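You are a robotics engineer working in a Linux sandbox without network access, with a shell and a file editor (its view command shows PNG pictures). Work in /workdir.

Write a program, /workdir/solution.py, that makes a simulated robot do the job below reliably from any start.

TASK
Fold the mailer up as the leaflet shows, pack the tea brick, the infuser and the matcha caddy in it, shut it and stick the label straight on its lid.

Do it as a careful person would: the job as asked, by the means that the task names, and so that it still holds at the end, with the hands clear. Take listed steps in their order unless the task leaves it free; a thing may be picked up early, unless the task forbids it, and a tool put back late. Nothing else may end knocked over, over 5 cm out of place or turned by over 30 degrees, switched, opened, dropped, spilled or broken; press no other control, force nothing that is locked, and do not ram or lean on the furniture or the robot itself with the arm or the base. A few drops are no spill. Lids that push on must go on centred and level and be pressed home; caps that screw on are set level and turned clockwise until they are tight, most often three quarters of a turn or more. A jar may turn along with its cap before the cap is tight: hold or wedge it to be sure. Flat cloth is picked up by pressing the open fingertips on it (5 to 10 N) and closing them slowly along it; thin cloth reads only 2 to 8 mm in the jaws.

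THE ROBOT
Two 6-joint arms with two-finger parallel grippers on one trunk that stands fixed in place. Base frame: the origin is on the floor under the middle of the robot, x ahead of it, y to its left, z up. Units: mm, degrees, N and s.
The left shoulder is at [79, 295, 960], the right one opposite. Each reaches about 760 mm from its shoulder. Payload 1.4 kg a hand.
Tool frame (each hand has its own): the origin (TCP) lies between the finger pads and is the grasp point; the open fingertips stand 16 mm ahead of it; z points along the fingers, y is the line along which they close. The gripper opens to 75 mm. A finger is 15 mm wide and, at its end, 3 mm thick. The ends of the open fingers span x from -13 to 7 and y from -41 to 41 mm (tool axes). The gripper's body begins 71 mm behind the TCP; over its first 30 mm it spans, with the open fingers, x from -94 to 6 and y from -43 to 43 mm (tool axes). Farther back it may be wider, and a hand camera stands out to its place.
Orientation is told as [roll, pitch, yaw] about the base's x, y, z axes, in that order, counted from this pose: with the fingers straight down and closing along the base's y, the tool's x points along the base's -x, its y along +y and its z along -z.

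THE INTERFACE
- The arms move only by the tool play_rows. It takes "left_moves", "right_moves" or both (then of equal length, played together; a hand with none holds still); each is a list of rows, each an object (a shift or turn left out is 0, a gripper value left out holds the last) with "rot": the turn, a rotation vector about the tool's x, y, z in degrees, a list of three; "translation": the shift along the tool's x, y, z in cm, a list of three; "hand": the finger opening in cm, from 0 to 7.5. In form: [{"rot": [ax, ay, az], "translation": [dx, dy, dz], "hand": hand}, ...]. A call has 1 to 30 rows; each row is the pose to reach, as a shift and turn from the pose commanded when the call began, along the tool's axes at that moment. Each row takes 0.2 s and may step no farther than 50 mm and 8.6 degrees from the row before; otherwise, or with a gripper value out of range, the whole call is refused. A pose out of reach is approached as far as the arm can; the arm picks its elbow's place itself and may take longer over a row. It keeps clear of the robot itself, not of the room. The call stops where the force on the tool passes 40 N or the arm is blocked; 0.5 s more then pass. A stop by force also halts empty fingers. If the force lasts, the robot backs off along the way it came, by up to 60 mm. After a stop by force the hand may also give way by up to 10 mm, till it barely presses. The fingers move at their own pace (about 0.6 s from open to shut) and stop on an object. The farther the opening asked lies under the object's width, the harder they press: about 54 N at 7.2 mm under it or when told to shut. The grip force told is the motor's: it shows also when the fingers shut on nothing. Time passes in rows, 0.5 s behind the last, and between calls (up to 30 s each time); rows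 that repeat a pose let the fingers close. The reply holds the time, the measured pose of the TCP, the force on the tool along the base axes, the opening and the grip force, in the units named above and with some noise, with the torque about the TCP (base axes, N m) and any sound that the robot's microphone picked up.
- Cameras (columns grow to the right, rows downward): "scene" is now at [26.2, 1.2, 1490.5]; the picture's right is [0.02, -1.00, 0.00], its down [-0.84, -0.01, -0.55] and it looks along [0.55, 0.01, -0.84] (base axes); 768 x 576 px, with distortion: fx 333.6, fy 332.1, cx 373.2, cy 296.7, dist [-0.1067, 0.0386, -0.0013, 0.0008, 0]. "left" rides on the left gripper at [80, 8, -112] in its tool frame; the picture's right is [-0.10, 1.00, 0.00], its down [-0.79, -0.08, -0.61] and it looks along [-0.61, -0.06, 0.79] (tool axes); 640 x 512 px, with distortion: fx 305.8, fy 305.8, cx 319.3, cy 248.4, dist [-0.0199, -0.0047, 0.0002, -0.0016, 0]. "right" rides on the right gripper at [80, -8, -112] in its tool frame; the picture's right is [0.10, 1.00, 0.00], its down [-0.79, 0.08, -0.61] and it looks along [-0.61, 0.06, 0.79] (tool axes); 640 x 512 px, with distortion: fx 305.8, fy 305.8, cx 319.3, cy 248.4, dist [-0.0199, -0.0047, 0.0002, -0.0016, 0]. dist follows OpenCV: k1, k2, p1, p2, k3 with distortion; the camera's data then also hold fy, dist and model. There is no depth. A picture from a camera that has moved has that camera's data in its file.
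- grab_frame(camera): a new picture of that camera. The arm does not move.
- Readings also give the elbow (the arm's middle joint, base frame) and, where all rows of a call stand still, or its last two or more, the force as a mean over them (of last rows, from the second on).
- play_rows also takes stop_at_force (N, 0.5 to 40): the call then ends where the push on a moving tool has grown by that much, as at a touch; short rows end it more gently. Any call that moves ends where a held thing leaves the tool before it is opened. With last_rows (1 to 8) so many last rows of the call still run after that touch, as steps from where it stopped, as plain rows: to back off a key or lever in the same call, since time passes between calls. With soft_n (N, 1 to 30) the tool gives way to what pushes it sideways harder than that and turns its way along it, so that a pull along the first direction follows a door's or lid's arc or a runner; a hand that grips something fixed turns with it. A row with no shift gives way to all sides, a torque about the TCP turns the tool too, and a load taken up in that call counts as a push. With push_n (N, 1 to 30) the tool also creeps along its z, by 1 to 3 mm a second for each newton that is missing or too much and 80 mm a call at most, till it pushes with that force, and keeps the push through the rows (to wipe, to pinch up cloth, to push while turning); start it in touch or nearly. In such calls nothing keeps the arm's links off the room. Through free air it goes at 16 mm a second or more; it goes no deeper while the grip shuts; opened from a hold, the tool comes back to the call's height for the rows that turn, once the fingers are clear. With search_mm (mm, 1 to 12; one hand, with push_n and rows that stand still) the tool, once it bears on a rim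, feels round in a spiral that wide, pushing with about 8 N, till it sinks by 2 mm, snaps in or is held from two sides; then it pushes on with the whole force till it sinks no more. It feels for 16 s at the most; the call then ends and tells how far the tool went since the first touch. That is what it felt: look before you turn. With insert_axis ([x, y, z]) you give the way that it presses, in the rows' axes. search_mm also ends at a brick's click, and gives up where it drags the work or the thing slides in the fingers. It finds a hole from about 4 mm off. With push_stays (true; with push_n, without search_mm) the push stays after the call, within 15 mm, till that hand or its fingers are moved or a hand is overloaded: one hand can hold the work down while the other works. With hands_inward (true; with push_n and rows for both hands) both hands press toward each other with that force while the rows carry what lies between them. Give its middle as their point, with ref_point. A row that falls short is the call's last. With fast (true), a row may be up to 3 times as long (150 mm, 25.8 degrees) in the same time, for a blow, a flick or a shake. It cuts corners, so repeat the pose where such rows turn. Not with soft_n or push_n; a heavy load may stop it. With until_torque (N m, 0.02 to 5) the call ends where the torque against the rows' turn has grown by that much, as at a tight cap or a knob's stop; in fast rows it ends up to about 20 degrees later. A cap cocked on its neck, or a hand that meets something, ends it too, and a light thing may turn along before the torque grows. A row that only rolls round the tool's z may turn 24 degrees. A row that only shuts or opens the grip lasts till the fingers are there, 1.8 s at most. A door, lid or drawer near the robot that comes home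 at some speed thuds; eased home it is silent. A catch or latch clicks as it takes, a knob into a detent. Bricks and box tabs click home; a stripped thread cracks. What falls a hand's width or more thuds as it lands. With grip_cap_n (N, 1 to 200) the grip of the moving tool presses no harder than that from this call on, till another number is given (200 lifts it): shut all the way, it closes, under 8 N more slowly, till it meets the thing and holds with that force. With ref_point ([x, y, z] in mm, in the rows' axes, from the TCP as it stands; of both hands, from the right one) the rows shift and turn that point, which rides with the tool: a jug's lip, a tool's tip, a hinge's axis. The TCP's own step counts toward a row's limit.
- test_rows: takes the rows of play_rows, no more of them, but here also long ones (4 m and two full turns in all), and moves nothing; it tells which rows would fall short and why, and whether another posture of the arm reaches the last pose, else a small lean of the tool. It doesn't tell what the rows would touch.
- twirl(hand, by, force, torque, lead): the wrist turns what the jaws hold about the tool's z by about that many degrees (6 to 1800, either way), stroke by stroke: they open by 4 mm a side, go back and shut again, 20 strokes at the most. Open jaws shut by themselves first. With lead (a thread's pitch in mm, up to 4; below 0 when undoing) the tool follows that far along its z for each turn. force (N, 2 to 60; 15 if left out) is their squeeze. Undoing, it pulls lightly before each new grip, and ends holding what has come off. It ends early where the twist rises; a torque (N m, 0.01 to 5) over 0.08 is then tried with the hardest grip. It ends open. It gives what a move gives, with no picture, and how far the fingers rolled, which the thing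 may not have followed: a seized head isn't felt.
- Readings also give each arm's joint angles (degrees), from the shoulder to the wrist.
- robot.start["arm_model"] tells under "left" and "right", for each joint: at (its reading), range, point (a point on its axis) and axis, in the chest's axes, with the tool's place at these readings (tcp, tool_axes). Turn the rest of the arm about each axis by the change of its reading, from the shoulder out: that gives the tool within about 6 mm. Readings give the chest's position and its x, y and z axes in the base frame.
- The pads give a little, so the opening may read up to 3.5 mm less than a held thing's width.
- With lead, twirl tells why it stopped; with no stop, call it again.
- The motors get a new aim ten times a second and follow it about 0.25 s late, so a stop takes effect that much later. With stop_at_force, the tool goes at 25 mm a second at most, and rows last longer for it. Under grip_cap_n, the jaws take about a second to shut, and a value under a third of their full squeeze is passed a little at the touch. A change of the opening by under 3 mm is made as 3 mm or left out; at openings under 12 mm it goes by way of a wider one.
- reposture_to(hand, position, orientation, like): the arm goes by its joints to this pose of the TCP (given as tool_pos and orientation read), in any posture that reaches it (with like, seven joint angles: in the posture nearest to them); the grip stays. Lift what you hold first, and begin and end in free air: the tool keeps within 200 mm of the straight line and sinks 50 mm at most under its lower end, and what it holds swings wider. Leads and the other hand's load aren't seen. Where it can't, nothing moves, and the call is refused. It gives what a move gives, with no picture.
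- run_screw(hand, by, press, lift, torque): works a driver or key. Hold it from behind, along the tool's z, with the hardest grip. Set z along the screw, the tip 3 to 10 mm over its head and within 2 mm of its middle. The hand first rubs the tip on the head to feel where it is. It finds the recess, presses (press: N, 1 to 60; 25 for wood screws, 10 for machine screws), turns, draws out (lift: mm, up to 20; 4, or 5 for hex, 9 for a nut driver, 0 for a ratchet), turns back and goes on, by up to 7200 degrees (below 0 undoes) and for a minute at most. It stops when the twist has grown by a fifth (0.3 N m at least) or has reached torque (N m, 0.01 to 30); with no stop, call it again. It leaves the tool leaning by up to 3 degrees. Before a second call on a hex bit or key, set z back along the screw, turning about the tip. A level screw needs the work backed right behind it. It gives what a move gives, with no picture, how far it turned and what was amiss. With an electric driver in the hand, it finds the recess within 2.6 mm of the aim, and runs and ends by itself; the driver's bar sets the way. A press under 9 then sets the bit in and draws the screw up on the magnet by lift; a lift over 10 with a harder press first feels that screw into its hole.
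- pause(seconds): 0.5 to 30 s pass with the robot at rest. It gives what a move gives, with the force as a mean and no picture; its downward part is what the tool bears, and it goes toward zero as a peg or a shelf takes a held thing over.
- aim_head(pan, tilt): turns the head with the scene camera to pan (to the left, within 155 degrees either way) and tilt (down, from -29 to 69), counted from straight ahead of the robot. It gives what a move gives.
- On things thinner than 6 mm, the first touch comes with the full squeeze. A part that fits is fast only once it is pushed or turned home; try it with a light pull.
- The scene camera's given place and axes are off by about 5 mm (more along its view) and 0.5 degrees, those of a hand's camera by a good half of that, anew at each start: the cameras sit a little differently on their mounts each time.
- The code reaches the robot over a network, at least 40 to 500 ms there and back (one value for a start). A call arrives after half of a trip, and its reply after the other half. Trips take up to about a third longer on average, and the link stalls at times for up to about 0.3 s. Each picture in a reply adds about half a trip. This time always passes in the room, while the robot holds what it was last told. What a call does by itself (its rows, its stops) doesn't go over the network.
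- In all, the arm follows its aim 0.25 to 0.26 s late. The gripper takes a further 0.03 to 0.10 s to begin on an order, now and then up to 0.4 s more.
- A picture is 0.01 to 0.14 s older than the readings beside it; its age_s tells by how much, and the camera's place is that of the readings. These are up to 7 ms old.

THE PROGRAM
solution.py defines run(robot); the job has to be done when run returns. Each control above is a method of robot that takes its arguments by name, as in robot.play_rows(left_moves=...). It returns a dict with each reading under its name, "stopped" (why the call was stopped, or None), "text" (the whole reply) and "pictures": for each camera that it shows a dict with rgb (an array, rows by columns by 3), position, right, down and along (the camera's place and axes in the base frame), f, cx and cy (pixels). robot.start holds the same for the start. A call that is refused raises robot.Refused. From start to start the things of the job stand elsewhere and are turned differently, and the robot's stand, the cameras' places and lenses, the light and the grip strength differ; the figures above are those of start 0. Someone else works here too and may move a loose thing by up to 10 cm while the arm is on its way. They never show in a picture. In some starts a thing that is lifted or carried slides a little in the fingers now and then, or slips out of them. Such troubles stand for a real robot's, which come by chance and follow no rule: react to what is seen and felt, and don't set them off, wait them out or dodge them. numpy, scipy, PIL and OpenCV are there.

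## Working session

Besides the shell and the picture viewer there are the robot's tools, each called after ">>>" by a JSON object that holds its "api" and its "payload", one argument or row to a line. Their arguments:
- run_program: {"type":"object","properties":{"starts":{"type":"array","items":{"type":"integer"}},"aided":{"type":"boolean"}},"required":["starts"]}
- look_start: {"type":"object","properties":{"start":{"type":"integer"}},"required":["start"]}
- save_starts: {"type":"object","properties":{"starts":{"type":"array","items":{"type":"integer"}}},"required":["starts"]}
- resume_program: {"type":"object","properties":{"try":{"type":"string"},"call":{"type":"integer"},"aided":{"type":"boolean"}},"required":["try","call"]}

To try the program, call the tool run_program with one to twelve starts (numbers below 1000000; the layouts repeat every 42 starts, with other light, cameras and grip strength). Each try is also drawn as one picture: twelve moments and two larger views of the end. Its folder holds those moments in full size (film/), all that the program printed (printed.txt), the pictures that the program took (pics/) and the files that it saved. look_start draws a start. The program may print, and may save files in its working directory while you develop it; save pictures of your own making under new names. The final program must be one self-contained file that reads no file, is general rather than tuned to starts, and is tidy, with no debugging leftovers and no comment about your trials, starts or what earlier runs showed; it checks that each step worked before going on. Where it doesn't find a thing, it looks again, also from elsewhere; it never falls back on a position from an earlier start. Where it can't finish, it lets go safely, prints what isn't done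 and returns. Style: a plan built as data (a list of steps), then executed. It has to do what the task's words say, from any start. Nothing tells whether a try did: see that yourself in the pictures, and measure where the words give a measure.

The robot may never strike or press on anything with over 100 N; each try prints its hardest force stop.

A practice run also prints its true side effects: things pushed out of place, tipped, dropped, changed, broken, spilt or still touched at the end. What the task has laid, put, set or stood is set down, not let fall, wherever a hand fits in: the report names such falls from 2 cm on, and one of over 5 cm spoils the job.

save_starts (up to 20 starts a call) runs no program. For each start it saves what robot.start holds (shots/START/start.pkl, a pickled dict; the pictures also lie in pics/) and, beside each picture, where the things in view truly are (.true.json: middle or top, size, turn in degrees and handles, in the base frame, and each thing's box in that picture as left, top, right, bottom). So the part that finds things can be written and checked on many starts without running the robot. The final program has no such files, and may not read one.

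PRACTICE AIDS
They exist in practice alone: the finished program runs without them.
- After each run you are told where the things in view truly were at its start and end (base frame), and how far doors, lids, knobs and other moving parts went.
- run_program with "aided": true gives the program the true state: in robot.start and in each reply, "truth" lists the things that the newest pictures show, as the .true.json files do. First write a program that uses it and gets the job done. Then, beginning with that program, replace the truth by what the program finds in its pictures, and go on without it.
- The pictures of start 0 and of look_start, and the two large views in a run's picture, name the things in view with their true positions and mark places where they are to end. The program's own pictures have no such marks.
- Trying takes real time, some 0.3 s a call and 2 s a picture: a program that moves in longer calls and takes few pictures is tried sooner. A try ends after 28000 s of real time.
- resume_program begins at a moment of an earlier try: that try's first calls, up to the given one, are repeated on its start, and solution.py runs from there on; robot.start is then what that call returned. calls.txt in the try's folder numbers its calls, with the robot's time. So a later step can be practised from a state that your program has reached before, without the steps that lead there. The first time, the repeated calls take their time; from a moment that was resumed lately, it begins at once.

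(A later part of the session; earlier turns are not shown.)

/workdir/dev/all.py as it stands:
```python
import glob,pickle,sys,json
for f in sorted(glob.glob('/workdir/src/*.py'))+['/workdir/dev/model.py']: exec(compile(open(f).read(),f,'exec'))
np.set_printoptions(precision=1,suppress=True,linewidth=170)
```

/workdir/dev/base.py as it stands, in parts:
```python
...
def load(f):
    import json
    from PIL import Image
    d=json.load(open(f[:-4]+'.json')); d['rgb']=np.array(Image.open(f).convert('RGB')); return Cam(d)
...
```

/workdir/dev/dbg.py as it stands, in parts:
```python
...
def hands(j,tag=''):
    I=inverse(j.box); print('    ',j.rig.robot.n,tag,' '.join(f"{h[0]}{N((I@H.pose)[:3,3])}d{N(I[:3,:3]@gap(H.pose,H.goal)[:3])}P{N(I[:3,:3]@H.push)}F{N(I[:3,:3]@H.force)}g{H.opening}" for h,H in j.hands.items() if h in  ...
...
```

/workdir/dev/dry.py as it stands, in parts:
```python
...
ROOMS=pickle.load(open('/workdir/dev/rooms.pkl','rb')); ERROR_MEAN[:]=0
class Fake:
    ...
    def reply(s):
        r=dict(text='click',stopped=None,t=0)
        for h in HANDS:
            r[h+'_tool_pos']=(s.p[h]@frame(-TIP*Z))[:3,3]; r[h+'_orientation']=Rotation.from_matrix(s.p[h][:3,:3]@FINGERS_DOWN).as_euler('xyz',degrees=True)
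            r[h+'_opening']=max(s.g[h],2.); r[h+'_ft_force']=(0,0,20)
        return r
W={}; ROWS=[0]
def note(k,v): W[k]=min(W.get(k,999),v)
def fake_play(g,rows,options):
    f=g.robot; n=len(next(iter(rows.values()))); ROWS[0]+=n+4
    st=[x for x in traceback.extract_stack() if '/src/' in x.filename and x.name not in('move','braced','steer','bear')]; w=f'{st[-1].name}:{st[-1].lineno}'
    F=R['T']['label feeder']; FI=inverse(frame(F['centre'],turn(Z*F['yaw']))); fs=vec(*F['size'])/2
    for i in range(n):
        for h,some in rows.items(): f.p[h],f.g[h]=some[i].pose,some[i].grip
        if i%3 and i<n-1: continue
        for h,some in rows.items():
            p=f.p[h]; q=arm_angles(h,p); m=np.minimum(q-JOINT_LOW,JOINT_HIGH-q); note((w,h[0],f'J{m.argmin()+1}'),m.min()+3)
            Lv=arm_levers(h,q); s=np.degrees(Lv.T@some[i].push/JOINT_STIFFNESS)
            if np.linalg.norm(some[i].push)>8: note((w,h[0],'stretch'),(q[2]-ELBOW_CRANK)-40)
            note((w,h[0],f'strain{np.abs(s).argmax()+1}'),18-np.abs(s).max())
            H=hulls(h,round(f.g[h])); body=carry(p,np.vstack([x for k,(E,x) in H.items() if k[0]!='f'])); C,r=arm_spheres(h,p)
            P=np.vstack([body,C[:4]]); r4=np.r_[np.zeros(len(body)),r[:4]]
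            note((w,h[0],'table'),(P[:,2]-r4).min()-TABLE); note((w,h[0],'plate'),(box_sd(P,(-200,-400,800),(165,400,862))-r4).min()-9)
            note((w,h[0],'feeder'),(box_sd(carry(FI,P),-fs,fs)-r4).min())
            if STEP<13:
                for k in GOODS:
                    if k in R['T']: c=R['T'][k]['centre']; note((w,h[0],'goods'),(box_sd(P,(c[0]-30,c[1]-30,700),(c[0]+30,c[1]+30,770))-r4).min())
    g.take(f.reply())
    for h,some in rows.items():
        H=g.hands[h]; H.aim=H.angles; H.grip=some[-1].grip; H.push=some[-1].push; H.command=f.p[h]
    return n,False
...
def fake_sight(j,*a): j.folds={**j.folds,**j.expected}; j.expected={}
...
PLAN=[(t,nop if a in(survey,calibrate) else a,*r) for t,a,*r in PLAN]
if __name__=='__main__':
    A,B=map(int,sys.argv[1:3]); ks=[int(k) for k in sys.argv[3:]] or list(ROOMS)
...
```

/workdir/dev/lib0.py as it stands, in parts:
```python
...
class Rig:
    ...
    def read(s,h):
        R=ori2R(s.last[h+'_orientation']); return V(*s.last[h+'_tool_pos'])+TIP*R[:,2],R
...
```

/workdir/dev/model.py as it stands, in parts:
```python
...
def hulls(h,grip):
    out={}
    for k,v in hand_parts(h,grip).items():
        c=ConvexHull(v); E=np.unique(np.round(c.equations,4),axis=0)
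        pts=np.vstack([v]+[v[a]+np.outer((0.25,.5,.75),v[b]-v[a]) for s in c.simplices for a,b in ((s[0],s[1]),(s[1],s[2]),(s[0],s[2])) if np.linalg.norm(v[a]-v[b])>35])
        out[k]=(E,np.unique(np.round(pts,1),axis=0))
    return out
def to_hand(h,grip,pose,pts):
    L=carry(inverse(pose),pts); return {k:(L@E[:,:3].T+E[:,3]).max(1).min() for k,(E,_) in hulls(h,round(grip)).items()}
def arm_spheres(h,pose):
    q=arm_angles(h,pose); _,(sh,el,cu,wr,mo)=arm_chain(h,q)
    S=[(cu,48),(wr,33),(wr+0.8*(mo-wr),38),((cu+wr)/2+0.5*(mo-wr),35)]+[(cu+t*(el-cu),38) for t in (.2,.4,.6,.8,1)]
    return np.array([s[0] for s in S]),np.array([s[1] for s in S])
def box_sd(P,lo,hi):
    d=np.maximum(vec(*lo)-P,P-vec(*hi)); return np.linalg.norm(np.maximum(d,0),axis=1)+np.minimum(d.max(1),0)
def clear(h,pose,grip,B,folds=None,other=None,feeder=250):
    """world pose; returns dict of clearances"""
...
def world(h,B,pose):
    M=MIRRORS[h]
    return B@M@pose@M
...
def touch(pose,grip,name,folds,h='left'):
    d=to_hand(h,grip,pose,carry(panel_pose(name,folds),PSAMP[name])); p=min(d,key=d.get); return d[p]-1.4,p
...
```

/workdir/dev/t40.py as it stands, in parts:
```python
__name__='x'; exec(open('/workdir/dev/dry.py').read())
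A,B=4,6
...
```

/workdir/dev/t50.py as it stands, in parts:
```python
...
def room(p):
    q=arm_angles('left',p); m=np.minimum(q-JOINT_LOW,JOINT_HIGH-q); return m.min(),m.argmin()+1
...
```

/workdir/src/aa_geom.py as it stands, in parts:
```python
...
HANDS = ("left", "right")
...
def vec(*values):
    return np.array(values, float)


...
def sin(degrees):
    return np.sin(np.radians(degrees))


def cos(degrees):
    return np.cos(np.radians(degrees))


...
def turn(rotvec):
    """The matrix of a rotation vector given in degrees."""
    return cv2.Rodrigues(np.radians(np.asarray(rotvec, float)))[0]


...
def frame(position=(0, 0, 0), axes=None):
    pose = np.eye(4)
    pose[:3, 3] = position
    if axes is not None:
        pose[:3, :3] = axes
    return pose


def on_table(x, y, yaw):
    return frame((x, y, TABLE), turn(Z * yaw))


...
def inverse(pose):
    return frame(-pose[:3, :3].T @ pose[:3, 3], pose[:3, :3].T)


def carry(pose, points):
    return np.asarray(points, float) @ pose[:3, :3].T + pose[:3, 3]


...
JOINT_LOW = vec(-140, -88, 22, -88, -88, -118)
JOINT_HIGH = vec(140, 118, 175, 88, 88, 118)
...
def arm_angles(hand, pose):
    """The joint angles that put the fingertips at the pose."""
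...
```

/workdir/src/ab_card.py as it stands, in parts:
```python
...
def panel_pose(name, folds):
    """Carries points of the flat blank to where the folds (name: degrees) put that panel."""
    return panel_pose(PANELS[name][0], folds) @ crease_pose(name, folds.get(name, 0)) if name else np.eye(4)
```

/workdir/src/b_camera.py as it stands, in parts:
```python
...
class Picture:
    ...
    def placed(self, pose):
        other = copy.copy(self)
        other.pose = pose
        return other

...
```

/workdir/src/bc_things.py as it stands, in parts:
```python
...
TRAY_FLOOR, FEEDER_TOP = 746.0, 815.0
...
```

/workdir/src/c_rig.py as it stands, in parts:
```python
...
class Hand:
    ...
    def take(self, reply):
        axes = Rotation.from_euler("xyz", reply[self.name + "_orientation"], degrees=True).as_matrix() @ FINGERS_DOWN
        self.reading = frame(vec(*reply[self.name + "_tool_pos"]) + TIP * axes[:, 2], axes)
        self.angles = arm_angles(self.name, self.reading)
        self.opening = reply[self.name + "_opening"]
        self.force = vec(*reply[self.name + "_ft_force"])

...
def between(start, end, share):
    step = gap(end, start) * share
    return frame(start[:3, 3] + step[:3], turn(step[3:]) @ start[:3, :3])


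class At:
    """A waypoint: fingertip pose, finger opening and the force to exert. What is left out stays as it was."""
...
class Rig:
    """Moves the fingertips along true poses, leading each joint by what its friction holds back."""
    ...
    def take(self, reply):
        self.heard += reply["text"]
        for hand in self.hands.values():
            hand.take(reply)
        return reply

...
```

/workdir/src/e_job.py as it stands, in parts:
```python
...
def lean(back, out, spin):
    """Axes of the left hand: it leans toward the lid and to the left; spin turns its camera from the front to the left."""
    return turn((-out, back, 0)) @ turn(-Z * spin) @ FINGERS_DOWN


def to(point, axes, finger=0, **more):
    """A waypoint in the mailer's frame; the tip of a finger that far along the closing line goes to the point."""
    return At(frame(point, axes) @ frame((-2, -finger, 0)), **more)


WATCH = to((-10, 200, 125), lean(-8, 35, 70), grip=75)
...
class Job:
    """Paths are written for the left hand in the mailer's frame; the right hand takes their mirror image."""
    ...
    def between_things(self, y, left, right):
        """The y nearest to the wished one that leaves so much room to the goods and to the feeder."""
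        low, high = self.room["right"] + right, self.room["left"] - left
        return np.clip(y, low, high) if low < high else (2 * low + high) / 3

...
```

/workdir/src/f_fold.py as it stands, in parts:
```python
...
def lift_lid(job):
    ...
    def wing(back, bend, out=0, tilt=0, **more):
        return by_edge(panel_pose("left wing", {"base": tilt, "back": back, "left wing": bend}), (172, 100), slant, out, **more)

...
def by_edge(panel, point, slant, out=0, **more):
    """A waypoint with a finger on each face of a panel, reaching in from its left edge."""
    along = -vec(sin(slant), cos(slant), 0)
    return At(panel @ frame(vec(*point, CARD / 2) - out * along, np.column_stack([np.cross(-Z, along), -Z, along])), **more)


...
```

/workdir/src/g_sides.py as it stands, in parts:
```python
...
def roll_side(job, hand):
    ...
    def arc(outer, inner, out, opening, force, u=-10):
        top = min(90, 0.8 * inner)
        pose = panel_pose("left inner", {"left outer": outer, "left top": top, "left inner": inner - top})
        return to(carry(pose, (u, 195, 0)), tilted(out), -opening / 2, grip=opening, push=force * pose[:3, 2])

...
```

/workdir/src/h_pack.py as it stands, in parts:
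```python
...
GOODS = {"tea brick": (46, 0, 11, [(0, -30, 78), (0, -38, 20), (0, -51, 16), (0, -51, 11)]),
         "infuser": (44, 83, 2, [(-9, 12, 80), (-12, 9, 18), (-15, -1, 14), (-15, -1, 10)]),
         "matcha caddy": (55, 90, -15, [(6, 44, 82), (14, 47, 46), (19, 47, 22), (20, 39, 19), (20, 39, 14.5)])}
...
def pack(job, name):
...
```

```bash
cd /workdir && cat src/i_label.py; cat dev/dbg.py; cat dev/e.py; cat dev/mk.sh; cat dev/sub.py
```

```text
# ---------------------------------------------------------------- the label

LID_TOP = 56.0
LABEL_SPOT = vec(0, -20, LID_TOP)
LABEL_PRESSES = [(14, 0), (-2, 0), (-17, 0), (-32, 0), (-34, -18), (-34, 18), (29, 18), (29, -18)]


def pinch(tilt, slant, roll=0):
    """Axes of the right hand with one finger above the other, pointing along x and down by the tilt."""
    return turn(Y * tilt) @ turn(Z * slant) @ np.column_stack([-Y, -Z, X]) @ turn(Z * roll)


def take_label(job):
    """Lifts the label's free end with the lower finger, pinches it and peels it off. Returns its slant in the fingers."""
    def under(way, x, z, opening):
        return At(label @ frame((x - 43, 0, z), pinch(*way)) @ frame((2, -opening / 2, 13)), opening)

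    def merit(way):
        room = job.hands["right"].room(under(way, 0, -5, 44), under(way, 32, 105, 0))
        return min(room, 12) - np.abs(vec(*way) - (45, 0, 0)).sum() / 15

    label = job.find("right", "label")
    way = max(itertools.product((40, 45, 50, 55, 60), (-15, -10, -5, 0, 5, 10), (0, 10, 20, 30)), key=merit)
    wide = 32 / cos(way[0]) / cos(way[2])
    job.rig.move({"right": [At(grip=wide)]})
    job.rig.swing("right", under(way, -22, 45, wide).pose)
    job.rig.move({"right": [under(way, -15, 15, wide), under(way, -5, -5, wide), under(way, 0, -3, wide)]}, speed=50)
    job.rig.move({"right": [under(way, 2, 20, wide)]}, speed=30)
    closing = [under(way, 2, 20, opening) for opening in np.linspace(wide, 13, 7)[1:]]
    job.rig.move({"right": [*closing, At(grip=0, rows=3)]}, speed=12)
    job.taken["right"] = under(way, 0, 3, 0).pose
    job.rig.move({"right": [under(way, 12, 55, 0), under(way, 32, 105, 0)]}, speed=40)
    require(seek_thing(job.rig.look("right"), "label", label, 5)[1] < 0.6, "the label has stayed on its feeder")
    return way[1]


def stick_label(job):
    """Sets the label's far end on the lid, rolls the rest down, holds it while the fingers slip off, and presses it all over."""
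    def lay(tilt, angle, up=0, back=0):
        tip = LABEL_SPOT + vec(40.5 - back - 74 * cos(angle), slant / 2, up + 74 * sin(angle))
        return At(job.box @ frame(tip, pinch(tilt, slant)) @ frame(-X))

    def over(*point, **more):
        return to(LABEL_SPOT + point, lean(10, 45, 0), **more)

    def press(u, v, force):
        return [over(u, v, 14), over(u, v, 0, speed=30), At(push=-force * Z, rows=3)]

    slant = take_label(job)
    job.sight(["left"])
    job.rig.move({"right": [lay(50, 54, 50), lay(50, 54, 8)]})
    job.rig.move({"right": [lay(50, 54, -1), lay(45, 35), lay(40, 12)]}, speed=30)
    del job.taken["right"]
    job.move("left", [over(30, 80, 74, grip=0), *press(26, 0, 4)])
    job.rig.move({"right": [At(grip=14)]})
    job.rig.move({"right": [lay(40, 10, 0, 30)]}, speed=30)
    job.rig.move({"right": [lay(45, 10, 40, 50), At(frame(-120 * Y) @ lay(60, 10, 70, 30).pose)]})
    job.move("left", [At(push=0), over(26, 0, 14)])
    for u, v in LABEL_PRESSES:
        job.move("left", [*press(u, v, 6), At(push=0), over(u, v, 14)])
    job.move("left", [over(-20, 50, 64)])


def is_labelled(job):
    job.inspect()
    place, score = seek_thing(job.rig.look("scene"), "label", job.box @ frame(LABEL_SPOT), 60)
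    return score > 0.5 and (np.abs(gap(place, job.box @ frame(LABEL_SPOT))) < (12, 25, 1, 1, 1, 6)).all()

import time,pickle,os,sys,traceback,base64
np.set_printoptions(precision=1,suppress=True,linewidth=170)
NAMES={'front':'front wall','back':'back wall','lid':'lid','tuck':'tuck flap',**{f'{s} {a}':f'{s} {b}' for s in HANDS for a,b in (('front ear','front ear'),('back ear','back ear'),('outer','outer wall'),('top','wall top'),('inner','inner wall'),('wing','lid wing'))}}
def N(v,d=0): return '('+','.join(f'{x:.{d}f}'.replace('-0','0') if round(x,d)==0 else f'{x:.{d}f}' for x in np.ravel(v))+')'
def xyw(b): return N([b[0,3],b[1,3],atan(b[1,0],b[0,0])])
def ab(k): return 'tilt' if k=='base' else ''.join(w[0] for w in k.split())
class Spy:
    def __init__(s,robot,n=0):
        s._r=robot; s.start=robot.start if 'left_tool_pos' in robot.start else robot.pause(seconds=0.5); n+='left_tool_pos' not in robot.start; s.Refused=robot.Refused; s.n=n; s.T={t['name']:t for t in robot.start.get('truth',[])}; s.t0=time.time(); s.all=dict(s.T); s.fresh={}
    def __getattr__(s,name):
        def f(**k):
            try: r=getattr(s._r,name)(**k)
            except s.Refused as e: print('   REFUSED',name,str(e)[:200]); raise
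            s.n+=1
            if name=='grab_frame':
                s.T={t['name']:t for t in r.get('truth',[])}; s.all.update(s.T); s.fresh.update(s.T); s.derive()
            else:
                s.fresh={}
                extra=[l[:150] for l in r['text'].split('\n') if not l.startswith(('t:','left_','right_','chest','head','left joints','right joints','stops so far'))]
                if extra: print('   NOTE',s.n,extra)
            return r
        return f
    def box(s):
        m=s.all['mailer']; return on_table(*m['centre'][:2],m['yaw']+90)
    def derive(s):
        if 'mailer' not in s.all: return
        T=s.fresh; I=inverse(s.box())
        def put(n,v):
            if 'axis' not in T.get('mailer '+n,{}): T['mailer '+n]=s.all['mailer '+n]=dict(now=v)
        for h,sg in SIDE.items():
            for w,k in (('back',1),('front',-1)):
                t=T.get(f'mailer {h} {w} ear')
                if t: a=I[:3,:3]@t['axis']*sg; put(w+' wall',(atan(k*a[2],a[0])+60)%360-60)
            t=T.get(f'mailer {h} lid wing')
            if t:
                a=I[:3,:3]@t['axis']*sg; p=carry(I,t['pivot'])-53*a; put('back wall',atan(p[2]-1.4,p[0]-55.5)); put('lid',(atan(a[2],a[0])+60)%360-60-T['mailer back wall']['now'])
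    def folds(s): return {k:s.fresh['mailer '+n]['now'] for k,n in NAMES.items() if 'mailer '+n in s.fresh}
LOOKS=[]; PEEK=[]; LAST={}
_take=Rig.take
def take(g,r):
    g.reply=r; return _take(g,r)
Rig.take=take
_look=Rig.look
def look(g,c):
    p=_look(g,c); H=g.hands.get(c)
    LOOKS.append(dict(n=g.robot.n,cam=c,pose=p.pose,tint=g.tints[c],hand=H and dict(H.__dict__),box=JOB.box,folds=dict(JOB.folds),expected=dict(JOB.expected),locked=set(JOB.locked),T=dict(g.robot.fresh),all=dict(g.robot.all),by=where()))
    return p
Rig.look=look
def where():
    st=[x for x in traceback.extract_stack() if x.filename.endswith('solution.py')]; names=[x.name for x in st]
    return '>'.join(n for n in names[max([i for i,n in enumerate(names) if n in('step','go')],default=0)+1:] if n not in ('where','look','move','spy_move','peek','sight','spy_sight','<listcomp>'))
_fit=fit_mailer
def fit_mailer(*a,**k):
    r=_fit(*a,**k); LAST.setdefault('fits',[]).append(r); return r
_sight=Job.sight
def spy_sight(j,*a,**k):
    LAST['fits']=[]
    try: return _sight(j,*a,**k)
    finally:
        f,u,sh=max(LAST['fits'],key=lambda r:(r[0]['box'] is j.box,r[0]['support'])); R=j.rig.robot; T=R.folds()
        print(f'  {R.n} sight',N(np.array(sh)*100),xyw(f['box']),'d'+N(gap(f['box'],R.box())[[0,1,5]]) if 'mailer' in R.fresh else '',
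              ' '.join(f"{ab(k)}={f[k]:.0f}"+(f"/{T[k]:.0f}" if k in T and abs(T[k]-f[k])>1.5 else '' if k in T else '?') for k in j.folds if k not in j.locked and k in f),
              ' '.join(f'!{ab(k)}={v:.0f}' for k,v in T.items() if abs(v-j.folds.get(k,0))>4 and (k not in j.folds or (k in j.locked and abs(v-j.folds[k])>12))))
Job.sight=spy_sight
def keep(j): 
    g=j.rig; pickle.dump(dict(n=g.robot.n,t=g.reply['t'],hands={h:H.__dict__ for h,H in g.hands.items()},all=g.robot.all,rig=dict(tints=g.tints,head_error=g.head_error),job={k:v for k,v in j.__dict__.items() if k not in('rig','hands')}),open(f'state_{g.robot.n}.pkl','wb'))
def peek(j,tag='',cams=('scene','left','right')):
    I=inverse(j.box); g=j.rig
    for c in cams: g.look(c)
    R=g.robot
    print('    ',R.n,tag,' '.join(f"{h[0]}{N((I@H.pose)[:3,3])}d{N(I[:3,:3]@gap(H.pose,H.goal)[:3])}F{N(I[:3,:3]@H.force)}g{H.opening}" for h,H in g.hands.items() if h in SHOW),
       ' '.join(f'{ab(k)}={v:.0f}' for k,v in R.folds().items() if (abs(v-j.folds[k])>12 if k in j.locked or (k.endswith('outer') and k.replace('outer','inner') in j.locked) else abs(v)>3)),'box'+N(gap(R.box(),j.box)[[0,1,5]]) if 'mailer' in R.fresh else ''); keep(j)
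_move=Rig.move
def spy_move(g,paths,*a,**k):
    _move(g,paths,*a,**k); w=where()
    for key,cams in PEEK:
        if key in w and 'inspect' not in w and 'stand_back' not in w: peek(JOB,w.split('>')[-1],[c for c in cams if c!='hand']+(list(paths)[:1] if 'hand' in cams else [])); break
Rig.move=spy_move
def step(j,title,action,check,*args):
    def step(j,*args):
        keep(j); print(f"[{j.rig.robot.n}] t={j.rig.reply['t']:.0f}",action.__name__,*args[:2]); pickle.dump(LOOKS,open('looks.pkl','wb'))
        try: action(j,*args)
        except Trouble as e:
            print('TROUBLE',j.rig.robot.n,[(x.name,x.line[:60]) for x in traceback.extract_tb(e.__traceback__) if x.name not in ('step','require','move','play','spy_move','spy_play','_play','spy_sight')][-2:]); peek(j,'after'); raise
    if RETRY: require(carry_out(j,title,step,check,*args),'given up')
    else: step(j,*args); require(check(j,*args),'check')
_seek=seek_thing
def seek_thing(p,name,*a):
    q,s=_seek(p,name,*a); R=JOB.rig.robot; t=R.fresh.get(name); o=''
    if t and 'mailer' in R.all:
        W=JOB.box@inverse(R.box()); o='d'+N(np.r_[(q[:3,3]-carry(W,t['centre']))[:2],((atan(q[1,0],q[0,0])-t['yaw']+(name!='label')*90)%180-90)*bool(THINGS[name][2])])+' at'+N(np.r_[carry(inverse(R.box()),t['centre']),(t.get('yaw',0)-R.all['mailer']['yaw']+45)%90-45,t.get('tilt',0)])
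    if 'survey' not in where(): print(f'  {R.n} seek',name,f'{s:.2f}',o)
    return q,s
RETRY=True; SHOW=set(HANDS)
def steps(j,a,b=None):
    for s in PLAN[a:b]: step(j,*s)
def run(robot):
    global JOB
    sys.stdout=open('log.txt','w',1); robot=Spy(robot); g=Rig(robot); g.reply=robot.start; JOB=j=Job(g)
    if STATES and g.reply['t']>1:
        S=min((pickle.loads(base64.b64decode(x)) for x in STATES),key=lambda S:abs(S.get('t',g.reply['t'])-g.reply['t'])+sum(np.abs(gap(S['hands'][h]['reading'],g.hands[h].reading)).sum() for h in HANDS)); robot.n+=S['n']; robot.all={**S['all'],**robot.T}
        for h in HANDS: g.hands[h].__dict__.update(S['hands'][h])
        g.__dict__.update(S['rig']); j.__dict__.update(S['job']); g.take(g.reply)
    try: go(j); keep(j); print(f"[{robot.n}] t={g.reply['t']:.0f} END")
    except Trouble as e: print('STOP',robot.n,e)
    except BaseException: print('\n'.join(l[:160] for l in traceback.format_exc(limit=-3).split('\n') if l.strip(' ~^')))
    pickle.dump(LOOKS,open('looks.pkl','wb'))
def hands(j,tag=''):
    I=inverse(j.box); print('    ',j.rig.robot.n,tag,' '.join(f"{h[0]}{N((I@H.pose)[:3,3])}d{N(I[:3,:3]@gap(H.pose,H.goal)[:3])}P{N(I[:3,:3]@H.push)}F{N(I[:3,:3]@H.force)}g{H.opening}" for h,H in j.hands.items() if h in SHOW))
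SPLIT={}
_play=Rig.play
TR=open('trace.txt','w',1)
_play0=_play
def _play(g,rows,options):
    C={h:[s[2] for s in g.hands[h].follow(some)] for h,some in rows.items()}; before={h:g.hands[h].reading for h in rows}
    try: return _play0(g,rows,options)
    except Trouble as e:
        m=re.search(r'row (\d+)',str(e))
        if m:
            for h in rows: c=C[h][int(m[1])-1]; print('   STOPPED',h,N(gap(c,before[h])),N(arm_angles(h,c)-arm_angles(h,before[h])),file=TR)
        raise
    finally:
        I=inverse(JOB.box); print(g.robot.n,where().replace('>spy_play>_play',''),' '.join(f"{h[0]}{N((I@H.pose)[:3,3])}d{N(I[:3,:3]@gap(H.pose,H.goal)[:3])}"+(f"P{N(I[:3,:3]@H.push)}e{np.abs(arm_angles(h,H.command)-H.angles).max():.0f}" if H.push.any() else '')+f"F{N(I[:3,:3]@H.force)}g{H.opening:.0f}" for h,H in g.hands.items() if h in rows or H.push.any()),file=TR)
def spy_play(g,rows,options):
    w=where(); n=[v for k,v in SPLIT.items() if k in w and 'stand_back' not in w and 'inspect' not in w]
    if not n: return _play(g,rows,options)
    r=_play(g,{h:s[:n[0]] for h,s in rows.items()},options); (peek(JOB,'',SPLIT['cams']) if 'cams' in SPLIT else hands(JOB)); return r
Rig.play=spy_play
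def go(j): steps(j,0)
# usage: mk.sh [run/call ...]
cd /workdir; (cat src/*.py; echo "STATES=["; for a in "$@"; do echo "'$(base64 -w0 runs/${a%/*}/state_${a#*/}.pkl)',"; done; echo "]"; cat dev/dbg.py dev/e.py) > solution.py; python3 -m py_compile solution.py
def sub(f,*pairs):
    import glob
    f=glob.glob(f'/workdir/src/{f}*')[0] if '/' not in f else '/workdir/'+f; s=open(f).read()
    for a,b in zip(pairs[::2],pairs[1::2]):
        assert s.count(a)==1,(s.count(a),a); s=s.replace(a,b)
    open(f,'w').write(s)
def func(f,text):
    """replaces the function or method that text defines"""
    import glob,re
    f=glob.glob(f'/workdir/src/{f}*')[0]; s=open(f).read(); text=text.strip('\n'); ind,name=re.match(r'( *)def (\w+)',text).groups()
    m=re.search(rf'^{ind}def {name}\(.*\n(?:(?:{ind} .*)?\n)*',s,re.M); old=m.group(0); tail=len(old)-len(old.rstrip('\n'))
    open(f,'w').write(s[:m.start()]+text+'\n'*tail+s[m.end():])
```

```bash
cd /workdir && cat dev/model.py | cut -c1-220 | head -70; grep -n "def by_edge" -A8 src/*.py; python3 - <<'E'
import json,glob
for k in (26,27):
    for f in glob.glob(f'/workdir/shots/{k}/pics/000_scene.true.json'):
        for t in json.load(open(f))['things']:
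            if not t['name'].startswith('mailer ') or 'leaflet' in t['name']: print({a:b for a,b in t.items() if a in('name','centre','size','yaw')})
E
```

```text
from scipy.spatial import ConvexHull
import itertools
def boxpts(x,y,z): return np.array(list(itertools.product(x,y,z)),float)
def cyl(c,ax,r,l0,l1,n=12):
    ax=unit(ax); a=unit(np.cross(ax,(0.3,0.5,0.81))); b=np.cross(ax,a); t=np.arange(n)*360/n
    ring=r*(np.outer(cos(t),a)+np.outer(sin(t),b)); return np.vstack([c+ring+l*ax for l in (l0,l1)])
FING=np.vstack([boxpts((-2,6),(0,2.5),(0,)),boxpts((-13,7),(0,4),(-10,)),boxpts((-76,3),(0,22),(-70,))])
def hand_parts(h,grip):
    s=SIDE[h]
    return dict(fa=FING+(0,grip/2,0),fb=(FING+(0,grip/2,0))*(1,-1,1),
      slide=boxpts((-86,3),(-max(grip/2+22,40),max(grip/2+22,40)),(-72,-84)),body=boxpts((-92,4),(-43,43),(-87,-110)),
      motor=cyl(vec(-44,0,0),Z,31,-110,-212),cam=boxpts((66,96),(8*s-14,8*s+14),(-122,-154)),stalk=np.vstack([boxpts((80,),(8*s-5,8*s+5),(-135,-145)),boxpts((-20,),(-5,5),(-135,-145))]))
def _samples(poly):
    poly=np.array(poly,float); e=along_edges([poly],4)[0]; lo,hi=poly.min(0),poly.max(0)
    G=np.stack(np.meshgrid(np.arange(lo[0]+3,hi[0],7),np.arange(lo[1]+3,hi[1],7)),-1).reshape(-1,2)
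    G=G[[cv2.pointPolygonTest(np.float32(poly),tuple(map(float,g)),False)>0 for g in G]]
    P=np.vstack([poly,e,G]); return np.c_[P,np.full(len(P),1.4)]
PSAMP={k:_samples(v[3]) for k,v in PANELS.items()}
import functools
@functools.lru_cache(None)
def hulls(h,grip):
    out={}
    for k,v in hand_parts(h,grip).items():
        c=ConvexHull(v); E=np.unique(np.round(c.equations,4),axis=0)
        pts=np.vstack([v]+[v[a]+np.outer((0.25,.5,.75),v[b]-v[a]) for s in c.simplices for a,b in ((s[0],s[1]),(s[1],s[2]),(s[0],s[2])) if np.linalg.norm(v[a]-v[b])>35])
        out[k]=(E,np.unique(np.round(pts,1),axis=0))
    return out
def to_hand(h,grip,pose,pts):
    L=carry(inverse(pose),pts); return {k:(L@E[:,:3].T+E[:,3]).max(1).min() for k,(E,_) in hulls(h,round(grip)).items()}
def arm_spheres(h,pose):
    q=arm_angles(h,pose); _,(sh,el,cu,wr,mo)=arm_chain(h,q)
    S=[(cu,48),(wr,33),(wr+0.8*(mo-wr),38),((cu+wr)/2+0.5*(mo-wr),35)]+[(cu+t*(el-cu),38) for t in (.2,.4,.6,.8,1)]
    return np.array([s[0] for s in S]),np.array([s[1] for s in S])
def box_sd(P,lo,hi):
    d=np.maximum(vec(*lo)-P,P-vec(*hi)); return np.linalg.norm(np.maximum(d,0),axis=1)+np.minimum(d.max(1),0)
def clear(h,pose,grip,B,folds=None,other=None,feeder=250):
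    """world pose; returns dict of clearances"""
    H=hulls(h,round(grip)); body=carry(pose,np.vstack([p for k,(E,p) in H.items() if k[0]!='f'])); C,r=arm_spheres(h,pose); o={}
    q=arm_angles(h,pose); m=np.minimum(q-JOINT_LOW,JOINT_HIGH-q); o['J%d'%(m.argmin()+1)]=m.min()
    o['table']=min(body[:,2].min(),(C[:,2]-r).min())-TABLE
    P=np.vstack([body,C[:4]]); R=np.r_[np.zeros(len(body)),r[:4]]
    o['plate']=(box_sd(P,(-200,-400,800),(165,400,862))-R).min()-9
    y=B[1,3]; o['feeder']=(box_sd(P,(260,y-feeder-170,700),(620,y-feeder,817))-R).min()
    o['tray']=(box_sd(P,(220,y+245,700),(660,y+520,770))-R).min()
    if folds is not None:
        for k in PANELS:
            W=carry(B@panel_pose(k,folds),PSAMP[k]); d=to_hand(h,grip,pose,W); d['wrist']=(np.linalg.norm(W[:,None]-C,axis=2)-r).min(); p=min(d,key=d.get); o[k+'/'+p]=d[p]-1.4
    if other is not None:
        op,og=other; oh=OTHER[h]; C2,r2=arm_spheres(oh,op)
        d=[(np.linalg.norm(C[:,None]-C2,axis=2)-r[:,None]-r2).min()]
        for (a,ag,ap),(b,bg,bp,c,rr) in (((h,grip,pose),(oh,og,op,C2,r2)),((oh,og,op),(h,grip,pose,C,r))):
            A=carry(ap,np.vstack([p for E,p in hulls(a,round(ag)).values()]))
            d.append(min(to_hand(b,bg,bp,A).values())); d.append((np.linalg.norm(A[:,None]-c,axis=2)-rr).min())
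        o['arm']=min(d)
    return o
def brief(o,lim=10): return ' '.join(f'{k}={v:.0f}' for k,v in sorted(o.items(),key=lambda t:t[1]) if v<lim)
def world(h,B,pose):
    M=MIRRORS[h]
    return B@M@pose@M
def worst(h,pose,grip,boxes,folds=None,skip=(),feeder=260,other=None):
    w=(99,'')
    for x,y,yaw in boxes:
        B=frame((x,y,TABLE),turn(Z*yaw))
        o=clear(h,world(h,B,pose),grip,B,folds,other and (world(OTHER[h],B,other[0]),other[1]),feeder=feeder); folds=None
        o={k:v for k,v in o.items() if not k.startswith(skip)}
        k=min(o,key=o.get); w=min(w,(round(o[k]),f'{k}@{y}'))
    return w
def touch(pose,grip,name,folds,h='left'):
    d=to_hand(h,grip,pose,carry(panel_pose(name,folds),PSAMP[name])); p=min(d,key=d.get); return d[p]-1.4,p
def sweep(path,name,folds,boxes,holder=None,by=None,n=6):
src/f_fold.py:131:def by_edge(panel, point, slant, out=0, **more):
src/f_fold.py-132-    """A waypoint with a finger on each face of a panel, reaching in from its left edge."""
src/f_fold.py-133-    along = -vec(sin(slant), cos(slant), 0)
src/f_fold.py-134-    return At(panel @ frame(vec(*point, CARD / 2) - out * along, np.column_stack([np.cross(-Z, along), -Z, along])), **more)
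src/f_fold.py-135-
src/f_fold.py-136-
src/f_fold.py-137-def crease_front(job):
src/f_fold.py-138-    """Gets a finger under the front wall and bends it far past upright, since card springs back."""
src/f_fold.py-139-    def arc(angle, radius, back, force, **more):
{'name': 'mailer', 'centre': [471.0, -66.0, 741.0], 'size': [186.0, 111.0, 3.0], 'yaw': -75.0}
{'name': 'tea brick', 'centre': [540.0, 288.0, 755.0], 'size': [76.0, 46.0, 19.0], 'yaw': -106.0}
{'name': 'infuser', 'centre': [619.0, 264.0, 757.0], 'size': [44.0, 44.0, 23.0], 'yaw': -110.0}
{'name': 'matcha caddy', 'centre': [468.0, 323.0, 757.0], 'size': [55.0, 55.0, 22.0], 'yaw': -110.0}
{'name': 'label', 'centre': [482.0, -355.0, 815.0], 'size': [58.0, 86.0, 0.0], 'yaw': -112.0}
{'name': 'label feeder', 'centre': [519.0, -370.0, 777.0], 'size': [120.0, 118.0, 75.0], 'yaw': -112.0}
{'name': 'order tray', 'centre': [546.0, 290.0, 744.0], 'size': [150.0, 260.0, 9.0], 'yaw': -110.0}
{'name': 'mailer', 'centre': [306.0, -12.0, 741.0], 'size': [186.0, 111.0, 3.0], 'yaw': -84.0}
{'name': 'tea brick', 'centre': [354.0, 318.0, 755.0], 'size': [76.0, 46.0, 19.0], 'yaw': -84.0}
{'name': 'infuser', 'centre': [437.0, 324.0, 757.0], 'size': [44.0, 44.0, 23.0], 'yaw': -88.0}
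{'name': 'matcha caddy', 'centre': [273.0, 324.0, 757.0], 'size': [55.0, 55.0, 22.0], 'yaw': -88.0}
{'name': 'label', 'centre': [310.0, -390.0, 815.0], 'size': [58.0, 86.0, 0.0], 'yaw': -90.0}
{'name': 'order tray', 'centre': [359.0, 322.0, 744.0], 'size': [150.0, 260.0, 9.0], 'yaw': -88.0}
```

```bash
cd /workdir && cat > dev/dpack.py <<'E'
# dry run of the packing: python3 dev/dpack.py [n random moves per layout]
import sys; ARG=sys.argv[1:]; __name__='x'
exec(open('/workdir/dev/dry.py').read()); __name__='__main__'
OPEN={'front':89,'back':89,'lid':-18,**{f'{h} {k}':90 for h in HANDS for k in ('outer','top','inner','front ear','back ear')}}
UP=np.vstack([carry(panel_pose(k,{**OPEN,'lid':a}),PSAMP[k]) for k in ('lid','tuck','left wing') for a in (-12,-24)]); WALL=np.vstack([carry(panel_pose(k,OPEN),PSAMP[k]) for k in ('left outer','front','back')])
def play2(g,rows,options):
    f=g.robot; st=[x for x in traceback.extract_stack() if '/src/' in x.filename and x.name!='move']; w=f'{st[-1].name}:{st[-1].lineno}'
    last=At(f.p['left'],f.g['left'],0)
    for at in rows.get('left',[]):
      for sh in (.5,1):
        p=between(last.pose,at.pose,sh); C,r=arm_spheres('left',p); inside=abs((inverse(J.box)@p)[1,3])<140
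        q=arm_angles('left',p); m=np.minimum(q-JOINT_LOW,JOINT_HIGH-q); note((w,f'J{m.argmin()+1}'),m.min()+8)
        if inside: continue
        for n,P in (('lid',UP),('wall',WALL)):
            P=carry(J.box,P); d=to_hand('left',at.grip,p,P); d['wrist']=(np.linalg.norm(P[:,None]-C,axis=2)-r).min(); k=min(d,key=d.get); note((w,n+'/'+k),d[k])
        body=carry(p,np.vstack([x for k,(E,x) in hulls('left',round(at.grip)).items() if k[0]!='f'])); P=np.vstack([body,C[:4]]); r4=np.r_[np.zeros(len(body)),r[:4]]
        note((w,'low'),(P[:,2]-r4).min()-769); note((w,'plate'),(box_sd(P,(-200,-400,800),(165,400,862))-r4).min()-9+25)
      last=at
    for h,some in rows.items(): f.p[h],f.g[h]=some[-1].pose,some[-1].grip
    g.take(f.reply())
    for h,some in rows.items():
        H=g.hands[h]; H.aim=H.angles; H.grip=some[-1].grip; H.push=some[-1].push; H.command=f.p[h]
    return len(some),False
Rig.play=play2
def one(a):
    global J,R
    k,seed=a; R=ROOMS[k]; J=Job(Rig(Fake())); T=R['T']; J.room=R['room']; rng=np.random.default_rng(seed*100+k); out=[]
    for n in GOODS: t=T[n]; J.places[n]=frame((*t['centre'][:2],TRAY_FLOOR),turn(Z*t['yaw']))
    J.box=packing_place(J) if 'packing_place' in globals() else on_table(max(402,J.room['front']+70),J.between_things(25,190,195),0)
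    for n in GOODS:
        if seed: d=rng.uniform(0,360); J.places[n]=frame(rng.uniform(40,100)*vec(cos(d),sin(d),0))@J.places[n]@frame(axes=turn(Z*rng.uniform(-30,30)))
        J.rig.robot.p['left']=J.placed('left',WATCH,on_table(410,J.box[1,3],0)).pose; J.hands['left'].grip=J.rig.robot.g['left']=75
        W.clear(); pack(J,n); bad={' '.join(k):round(v) for k,v in W.items() if v<8}
        if bad: out.append(f"{k}/{seed} {n[:3]} {np.int32(J.places[n][:2,3])} box {np.int32(J.box[:2,3])} {bad}".replace("'",''))
    return out
n=int(ARG[0]) if ARG else 0
res=sum(Pool(8).map(one,[(k,s) for k in sorted(ROOMS) for s in (range(1,n+1) if n else [0])]),[]); print('\n'.join(res[:45])); print(len(res),'of',96*max(n,1))
E
time python3 dev/dpack.py
```

```text
4/0 tea [533 321] box [402  25] {pack:41 lid/cam: 7}
22/0 tea [613 381] box [428  28] {pack:33 J3: -52, pack:34 J3: -40, pack:37 J3: -48, pack:41 J3: -28}
22/0 mat [694 382] box [428  28] {find:149 J3: -84, pack:33 J3: -80, pack:34 J3: -62, pack:37 J3: -68, pack:41 J3: -45}
25/0 inf [626 477] box [402  43] {find:149 J3: -11, pack:33 J3: -7}
26/0 tea [540 288] box [402  25] {pack:33 lid/cam: -4, pack:34 lid/cam: -2, pack:37 lid/cam: -5, pack:41 lid/cam: -3}
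26/0 inf [619 264] box [402  25] {pack:41 lid/fb: 6, pack:41 lid/slide: 7}
6 of 96
real	0m25.184s
user	0m47.002s
sys	0m0.440s
```

```bash
cd /workdir && time python3 dev/dry.py 1 21 20 21 22 23 24 25 26 27 28 29 30 31 2>&1 | grep -v -E "strain|stretch" | cut -c1-130
```

```text
1 bring_in_reach 13s
2 nop 0s
3 nop 0s
4 prise_front 22s
     prise_front:99 l plate 29@27 
5 lift_lid 40s
     lift_lid:126 l J4 5@27 
6 crease_front 44s
     crease_front:146 l plate 10@25 11@23 11@30 12@22 16@20 18@21 +6
7 crease_back 40s
8 fold_side 67s
     roll_side:77 l goods 8@23 
9 fold_side 66s
     roll_side:76 r feeder 6@31 7@23 
     roll_side:77 r feeder 8@24 
10 lean_lid_back 21s
11 pack 20s
     pack:33 l J3 -60@22 
     pack:34 l J3 -48@22 
     pack:37 l J3 -56@22 
     pack:41 l J3 -16@22 
12 pack 19s
     find:149 l J3 -19@25 
     pack:33 l J3 -12@25 
     pack:37 l J3 5@25 
13 pack 19s
     find:149 l J3 -92@22 
     pack:33 l J3 -85@22 
     pack:34 l J3 -70@22 
     pack:37 l J3 -76@22 
     pack:41 l J3 -30@22 
     pack:33 l plate 20@27 
     pack:41 l plate 2@27 
14 fold_wing 39s
15 fold_wing 38s
16 fold_tuck 23s
     crease_flap:65 l J4 2@22 
     crease_flap:65 l J3 -16@29 
17 wings_in 25s
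     wings_in:99 l J3 -4@29 
18 tuck_in 22s
19 press_lid 10s
20 stick_label 59s
     take_label:29 r plate 28@27 
real	0m12.124s
user	0m23.088s
sys	0m0.375s
```

```bash
cd /workdir && cat > dev/dlate.py <<'E'
# dry run of late steps over box places: python3 dev/dlate.py first last
import sys; ARG=sys.argv[1:]; __name__='x'
exec(open('/workdir/dev/dry.py').read()); __name__='__main__'
A,B=map(int,ARG[:2])
def one(xy):
    global J,R,STEP
    R=copy.deepcopy(ROOMS[2]); J=Job(Rig(Fake())); J.box=on_table(*xy); J.room=R['room']; out={}
    J.folds={'front':89,'back':89,'lid':-18}; J.places['label']=frame((450,-350,FEEDER_TOP))
    for h in HANDS: J.rig.robot.p[h]=J.placed(h,WATCH).pose
    for STEP,(title,action,check,*args) in list(enumerate(PLAN))[14:B]:
        W.clear(); action(J,*args); fake_sight(J)
        if STEP>=A: out[STEP]=dict(W)
    return out
P=[(x,y,0) for x in (402,425,440,450) for y in (-35,0,25,60)]
res=Pool(8).map(one,P)
for s in range(A,B):
    agg={}
    for k,o in zip(P,res):
        for key,v in o[s].items():
            if v<(30 if key[2]=="plate" else 8) and key[2][:3]!='str': agg.setdefault(key,[]).append((round(v),k))
    print(s,PLAN[s][1].__name__)
    for key,l in agg.items(): print('    ',*key,' '.join(f"{v-3 if key[2][0]=='J' else v}@{k[0]},{k[1]}" for v,k in sorted(l)))
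E
python3 dev/dlate.py 14 21
```

```text
14 fold_wing
     crease_flap:68 r J3 -33@450,60 -23@440,60 -1@425,60
     crease_flap:65 r J4 4@450,-35
     fold_wing:84 r J4 4@450,-35
15 fold_wing
     fold_wing:81 l J4 0@450,60 4@440,60
     fold_wing:84 l J4 -1@450,60 2@440,60
     crease_flap:68 l J3 -6@450,-35
16 fold_tuck
     crease_flap:65 l J3 -45@450,-35 -35@450,0 -31@440,-35 -30@450,25 -26@450,60 -21@440,0 -16@440,25 -12@440,60 -10@425,-35
     crease_flap:65 l J4 -2@450,60 2@425,60 2@440,60 4@425,25 5@425,0 5@450,25
     crease_flap:68 l J3 -12@450,-35
17 wings_in
     wings_in:99 l J3 -48@450,-35 -34@440,-35 -32@450,0 -22@450,25 -17@440,0 -13@425,-35 -12@450,60 -4@440,25
     wings_in:100 l J3 -39@450,-35 -25@440,-35 -22@450,0 -13@450,25 -7@440,0 4@425,-35
18 tuck_in
19 press_lid
20 stick_label
     stick_label:62 l J3 -12@450,-35
```

```bash
cd /workdir && cat > dev/t51.py <<'E'
exec(open('/workdir/dev/data.py').read())
def room(p,B,h='left'):
    q=arm_angles(h,world(h,B,p)); m=np.minimum(q-JOINT_LOW,JOINT_HIGH-q); return m.min(),m.argmin()+1
BX=[(402,-35),(402,60),(425,-35),(440,0),(440,60),(450,25)]
def show(tag,poses,h='left'):
    print(tag,*[f'{r:4.0f}/{j}' for r,j in (min(room(p,on_table(*b,0),h) for p in poses) for b in BX)])
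print(BX)
for slant in (40,45,49,55):
  for lid in (-30,-35,-40,-45):
    held=lambda l,a,o=0: by_edge(panel_pose('tuck',{'back':89,'lid':l,'tuck':a}),(245,42),slant,o).pose
    show(f'tuck {slant} {lid}',[held(*x) for x in np.linspace((-14,12),(lid,110),7)]+[held(-5,58,60)])
for back,out,spin in ((-3,35,0),(-8,35,0),(-12,35,0),(-3,45,0),(-8,45,0),(-3,25,0)):
    R=lambda l,dz=0: frame(dz*Z)@to(carry(panel_pose('tuck',{'back':89,'lid':l,'tuck':58}),(229,0,0)),lean(back,out,spin)).pose
    show(f'ridge {back,out,spin} touch {touch(R(-5),0,"tuck",{"back":89,"lid":-5,"tuck":58})[0]:.1f} {touch(R(-12),0,"tuck",{"back":89,"lid":-12,"tuck":58})[0]:.1f}',[R(-8,20),R(-8),R(30),R(72)])
for o in (60,45,35): show(f'wing {o}',[by_edge(panel_pose('left wing',{'back':89,'lid':-14,'left wing':60}),(183,113),33,o).pose],'right')
E
python3 dev/t51.py; grep -h -A1 "wings_in" runs/106_start*/log.txt | head -0; for d in runs/106_start*; do grep -B1 "wings_in" $d/log.txt | head -1; done
```

```text
[(402, -35), (402, 60), (425, -35), (440, 0), (440, 60), (450, 25)]
tuck 40 -30   10/4    5/4   14/4   14/4   11/4   14/4
tuck 40 -35   19/4   15/4   22/4   22/4   17/4   18/4
tuck 40 -40   27/4   24/4   30/4   24/4   17/4   18/4
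tuck 40 -45   31/3   26/3   31/4   24/4   17/4   18/4
tuck 45 -30   11/4    5/4   15/4   14/4   11/4   12/4
tuck 45 -35   20/4   15/4   23/4   17/4   14/4   12/4
tuck 45 -40   28/4   23/4   24/4   17/4   14/4   12/4
tuck 45 -45   31/4   23/4   24/4   17/4   14/4   12/4
tuck 49 -30   13/4    5/4   16/4   10/3   10/4    1/3
tuck 49 -35   21/4   15/4   16/3   10/3   10/4    1/3
tuck 49 -40   25/4   21/4   16/3   10/3   10/4    1/3
tuck 49 -45   25/4   21/4   16/3   10/3   10/4    1/3
tuck 55 -30   15/4    6/4  -12/3  -17/3    4/4  -22/3
tuck 55 -35   17/4   17/4  -12/3  -17/3    4/4  -22/3
tuck 55 -40   17/4   17/4  -12/3  -17/3    4/4  -22/3
tuck 55 -45   17/4   17/4  -12/3  -17/3    4/4  -22/3
ridge (-3, 35, 0) touch -0.6 -0.8   26/3   27/4    4/3   -3/3   16/4  -12/3
ridge (-8, 35, 0) touch -0.8 -1.3   37/4   37/4   25/3   23/3   28/4   22/3
ridge (-12, 35, 0) touch -1.1 -1.6   44/4   43/4   35/3   34/3   37/4   33/3
ridge (-3, 45, 0) touch -0.8 -0.9   41/3   36/4   28/3   24/3   27/4   20/3
ridge (-8, 45, 0) touch -0.8 -1.5   50/3   45/4   40/3   37/3   38/4   35/3
ridge (-3, 25, 0) touch -0.4 -0.8  -11/3   18/4  -41/3  -40/3  -13/3  -42/3
wing 60   48/3   56/3   53/3   58/3   64/3   62/3
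wing 45   48/3   56/3   53/3   59/3   65/3   64/3
wing 35   49/3   57/3   54/3   60/3   66/3   64/3
  289 sight (49,92,86) (395,25,1) d(-1,3,0) l=-11/-15 t=58? lw=96/94 rw=97/95 lo=89 ro=89 
  299 sight (60,85,88) (395,26,1) d(2,7,0) l=-13/-15 t=60? lw=96/94 rw=94 lo=89 ro=89 
  289 sight (49,89,85) (394,24,1) d(1,3,1) l=-12/-15 t=60? lw=96/94 rw=94 lo=90 ro=89 
  294 sight (75,86,90) (392,28,2) d(7,4,0) l=-12/-14 t=61? lw=97 rw=96 lo=89 ro=89 
  282 sight (59,90,90) (398,28,2) d(-2,8,1) l=-12/-15 t=60? lw=97 rw=95 lo=90 ro=89 
  308 sight (76,94,84) (396,58,1) d(10,-4,0) l=-12/-16 t=60? lw=96 rw=91/96 lo=90 ro=89 
  281 sight (71,95,88) (390,28,2) d(13,-3,0) l=-11/-15 t=58? lw=96 rw=94 lo=89 ro=90 
  300 sight (73,91,89) (397,25,1) d(-2,-4,-1) l=-14/-18 t=62? lw=95 rw=95 lo=90 ro=90 
  280 sight (64,92,85) (395,28,2) d(2,1,0) l=-12/-14 t=59? lw=97/95 rw=94 lo=90 ro=89 
  305 sight (68,83,92) (390,30,2) d(-8,1,0) l=-11/-15 t=57? lw=95 rw=96 lo=88/90 ro=90 
  279 sight (73,96,89) (399,27,1) d(-8,9,0) l=-12/-16 t=60? lw=98/96 rw=94 lo=89 ro=89 
  302 sight (65,94,91) (390,25,1) d(-1,0,0) l=-12/-14 t=59? lw=95 rw=94 lo=89 ro=88 
```

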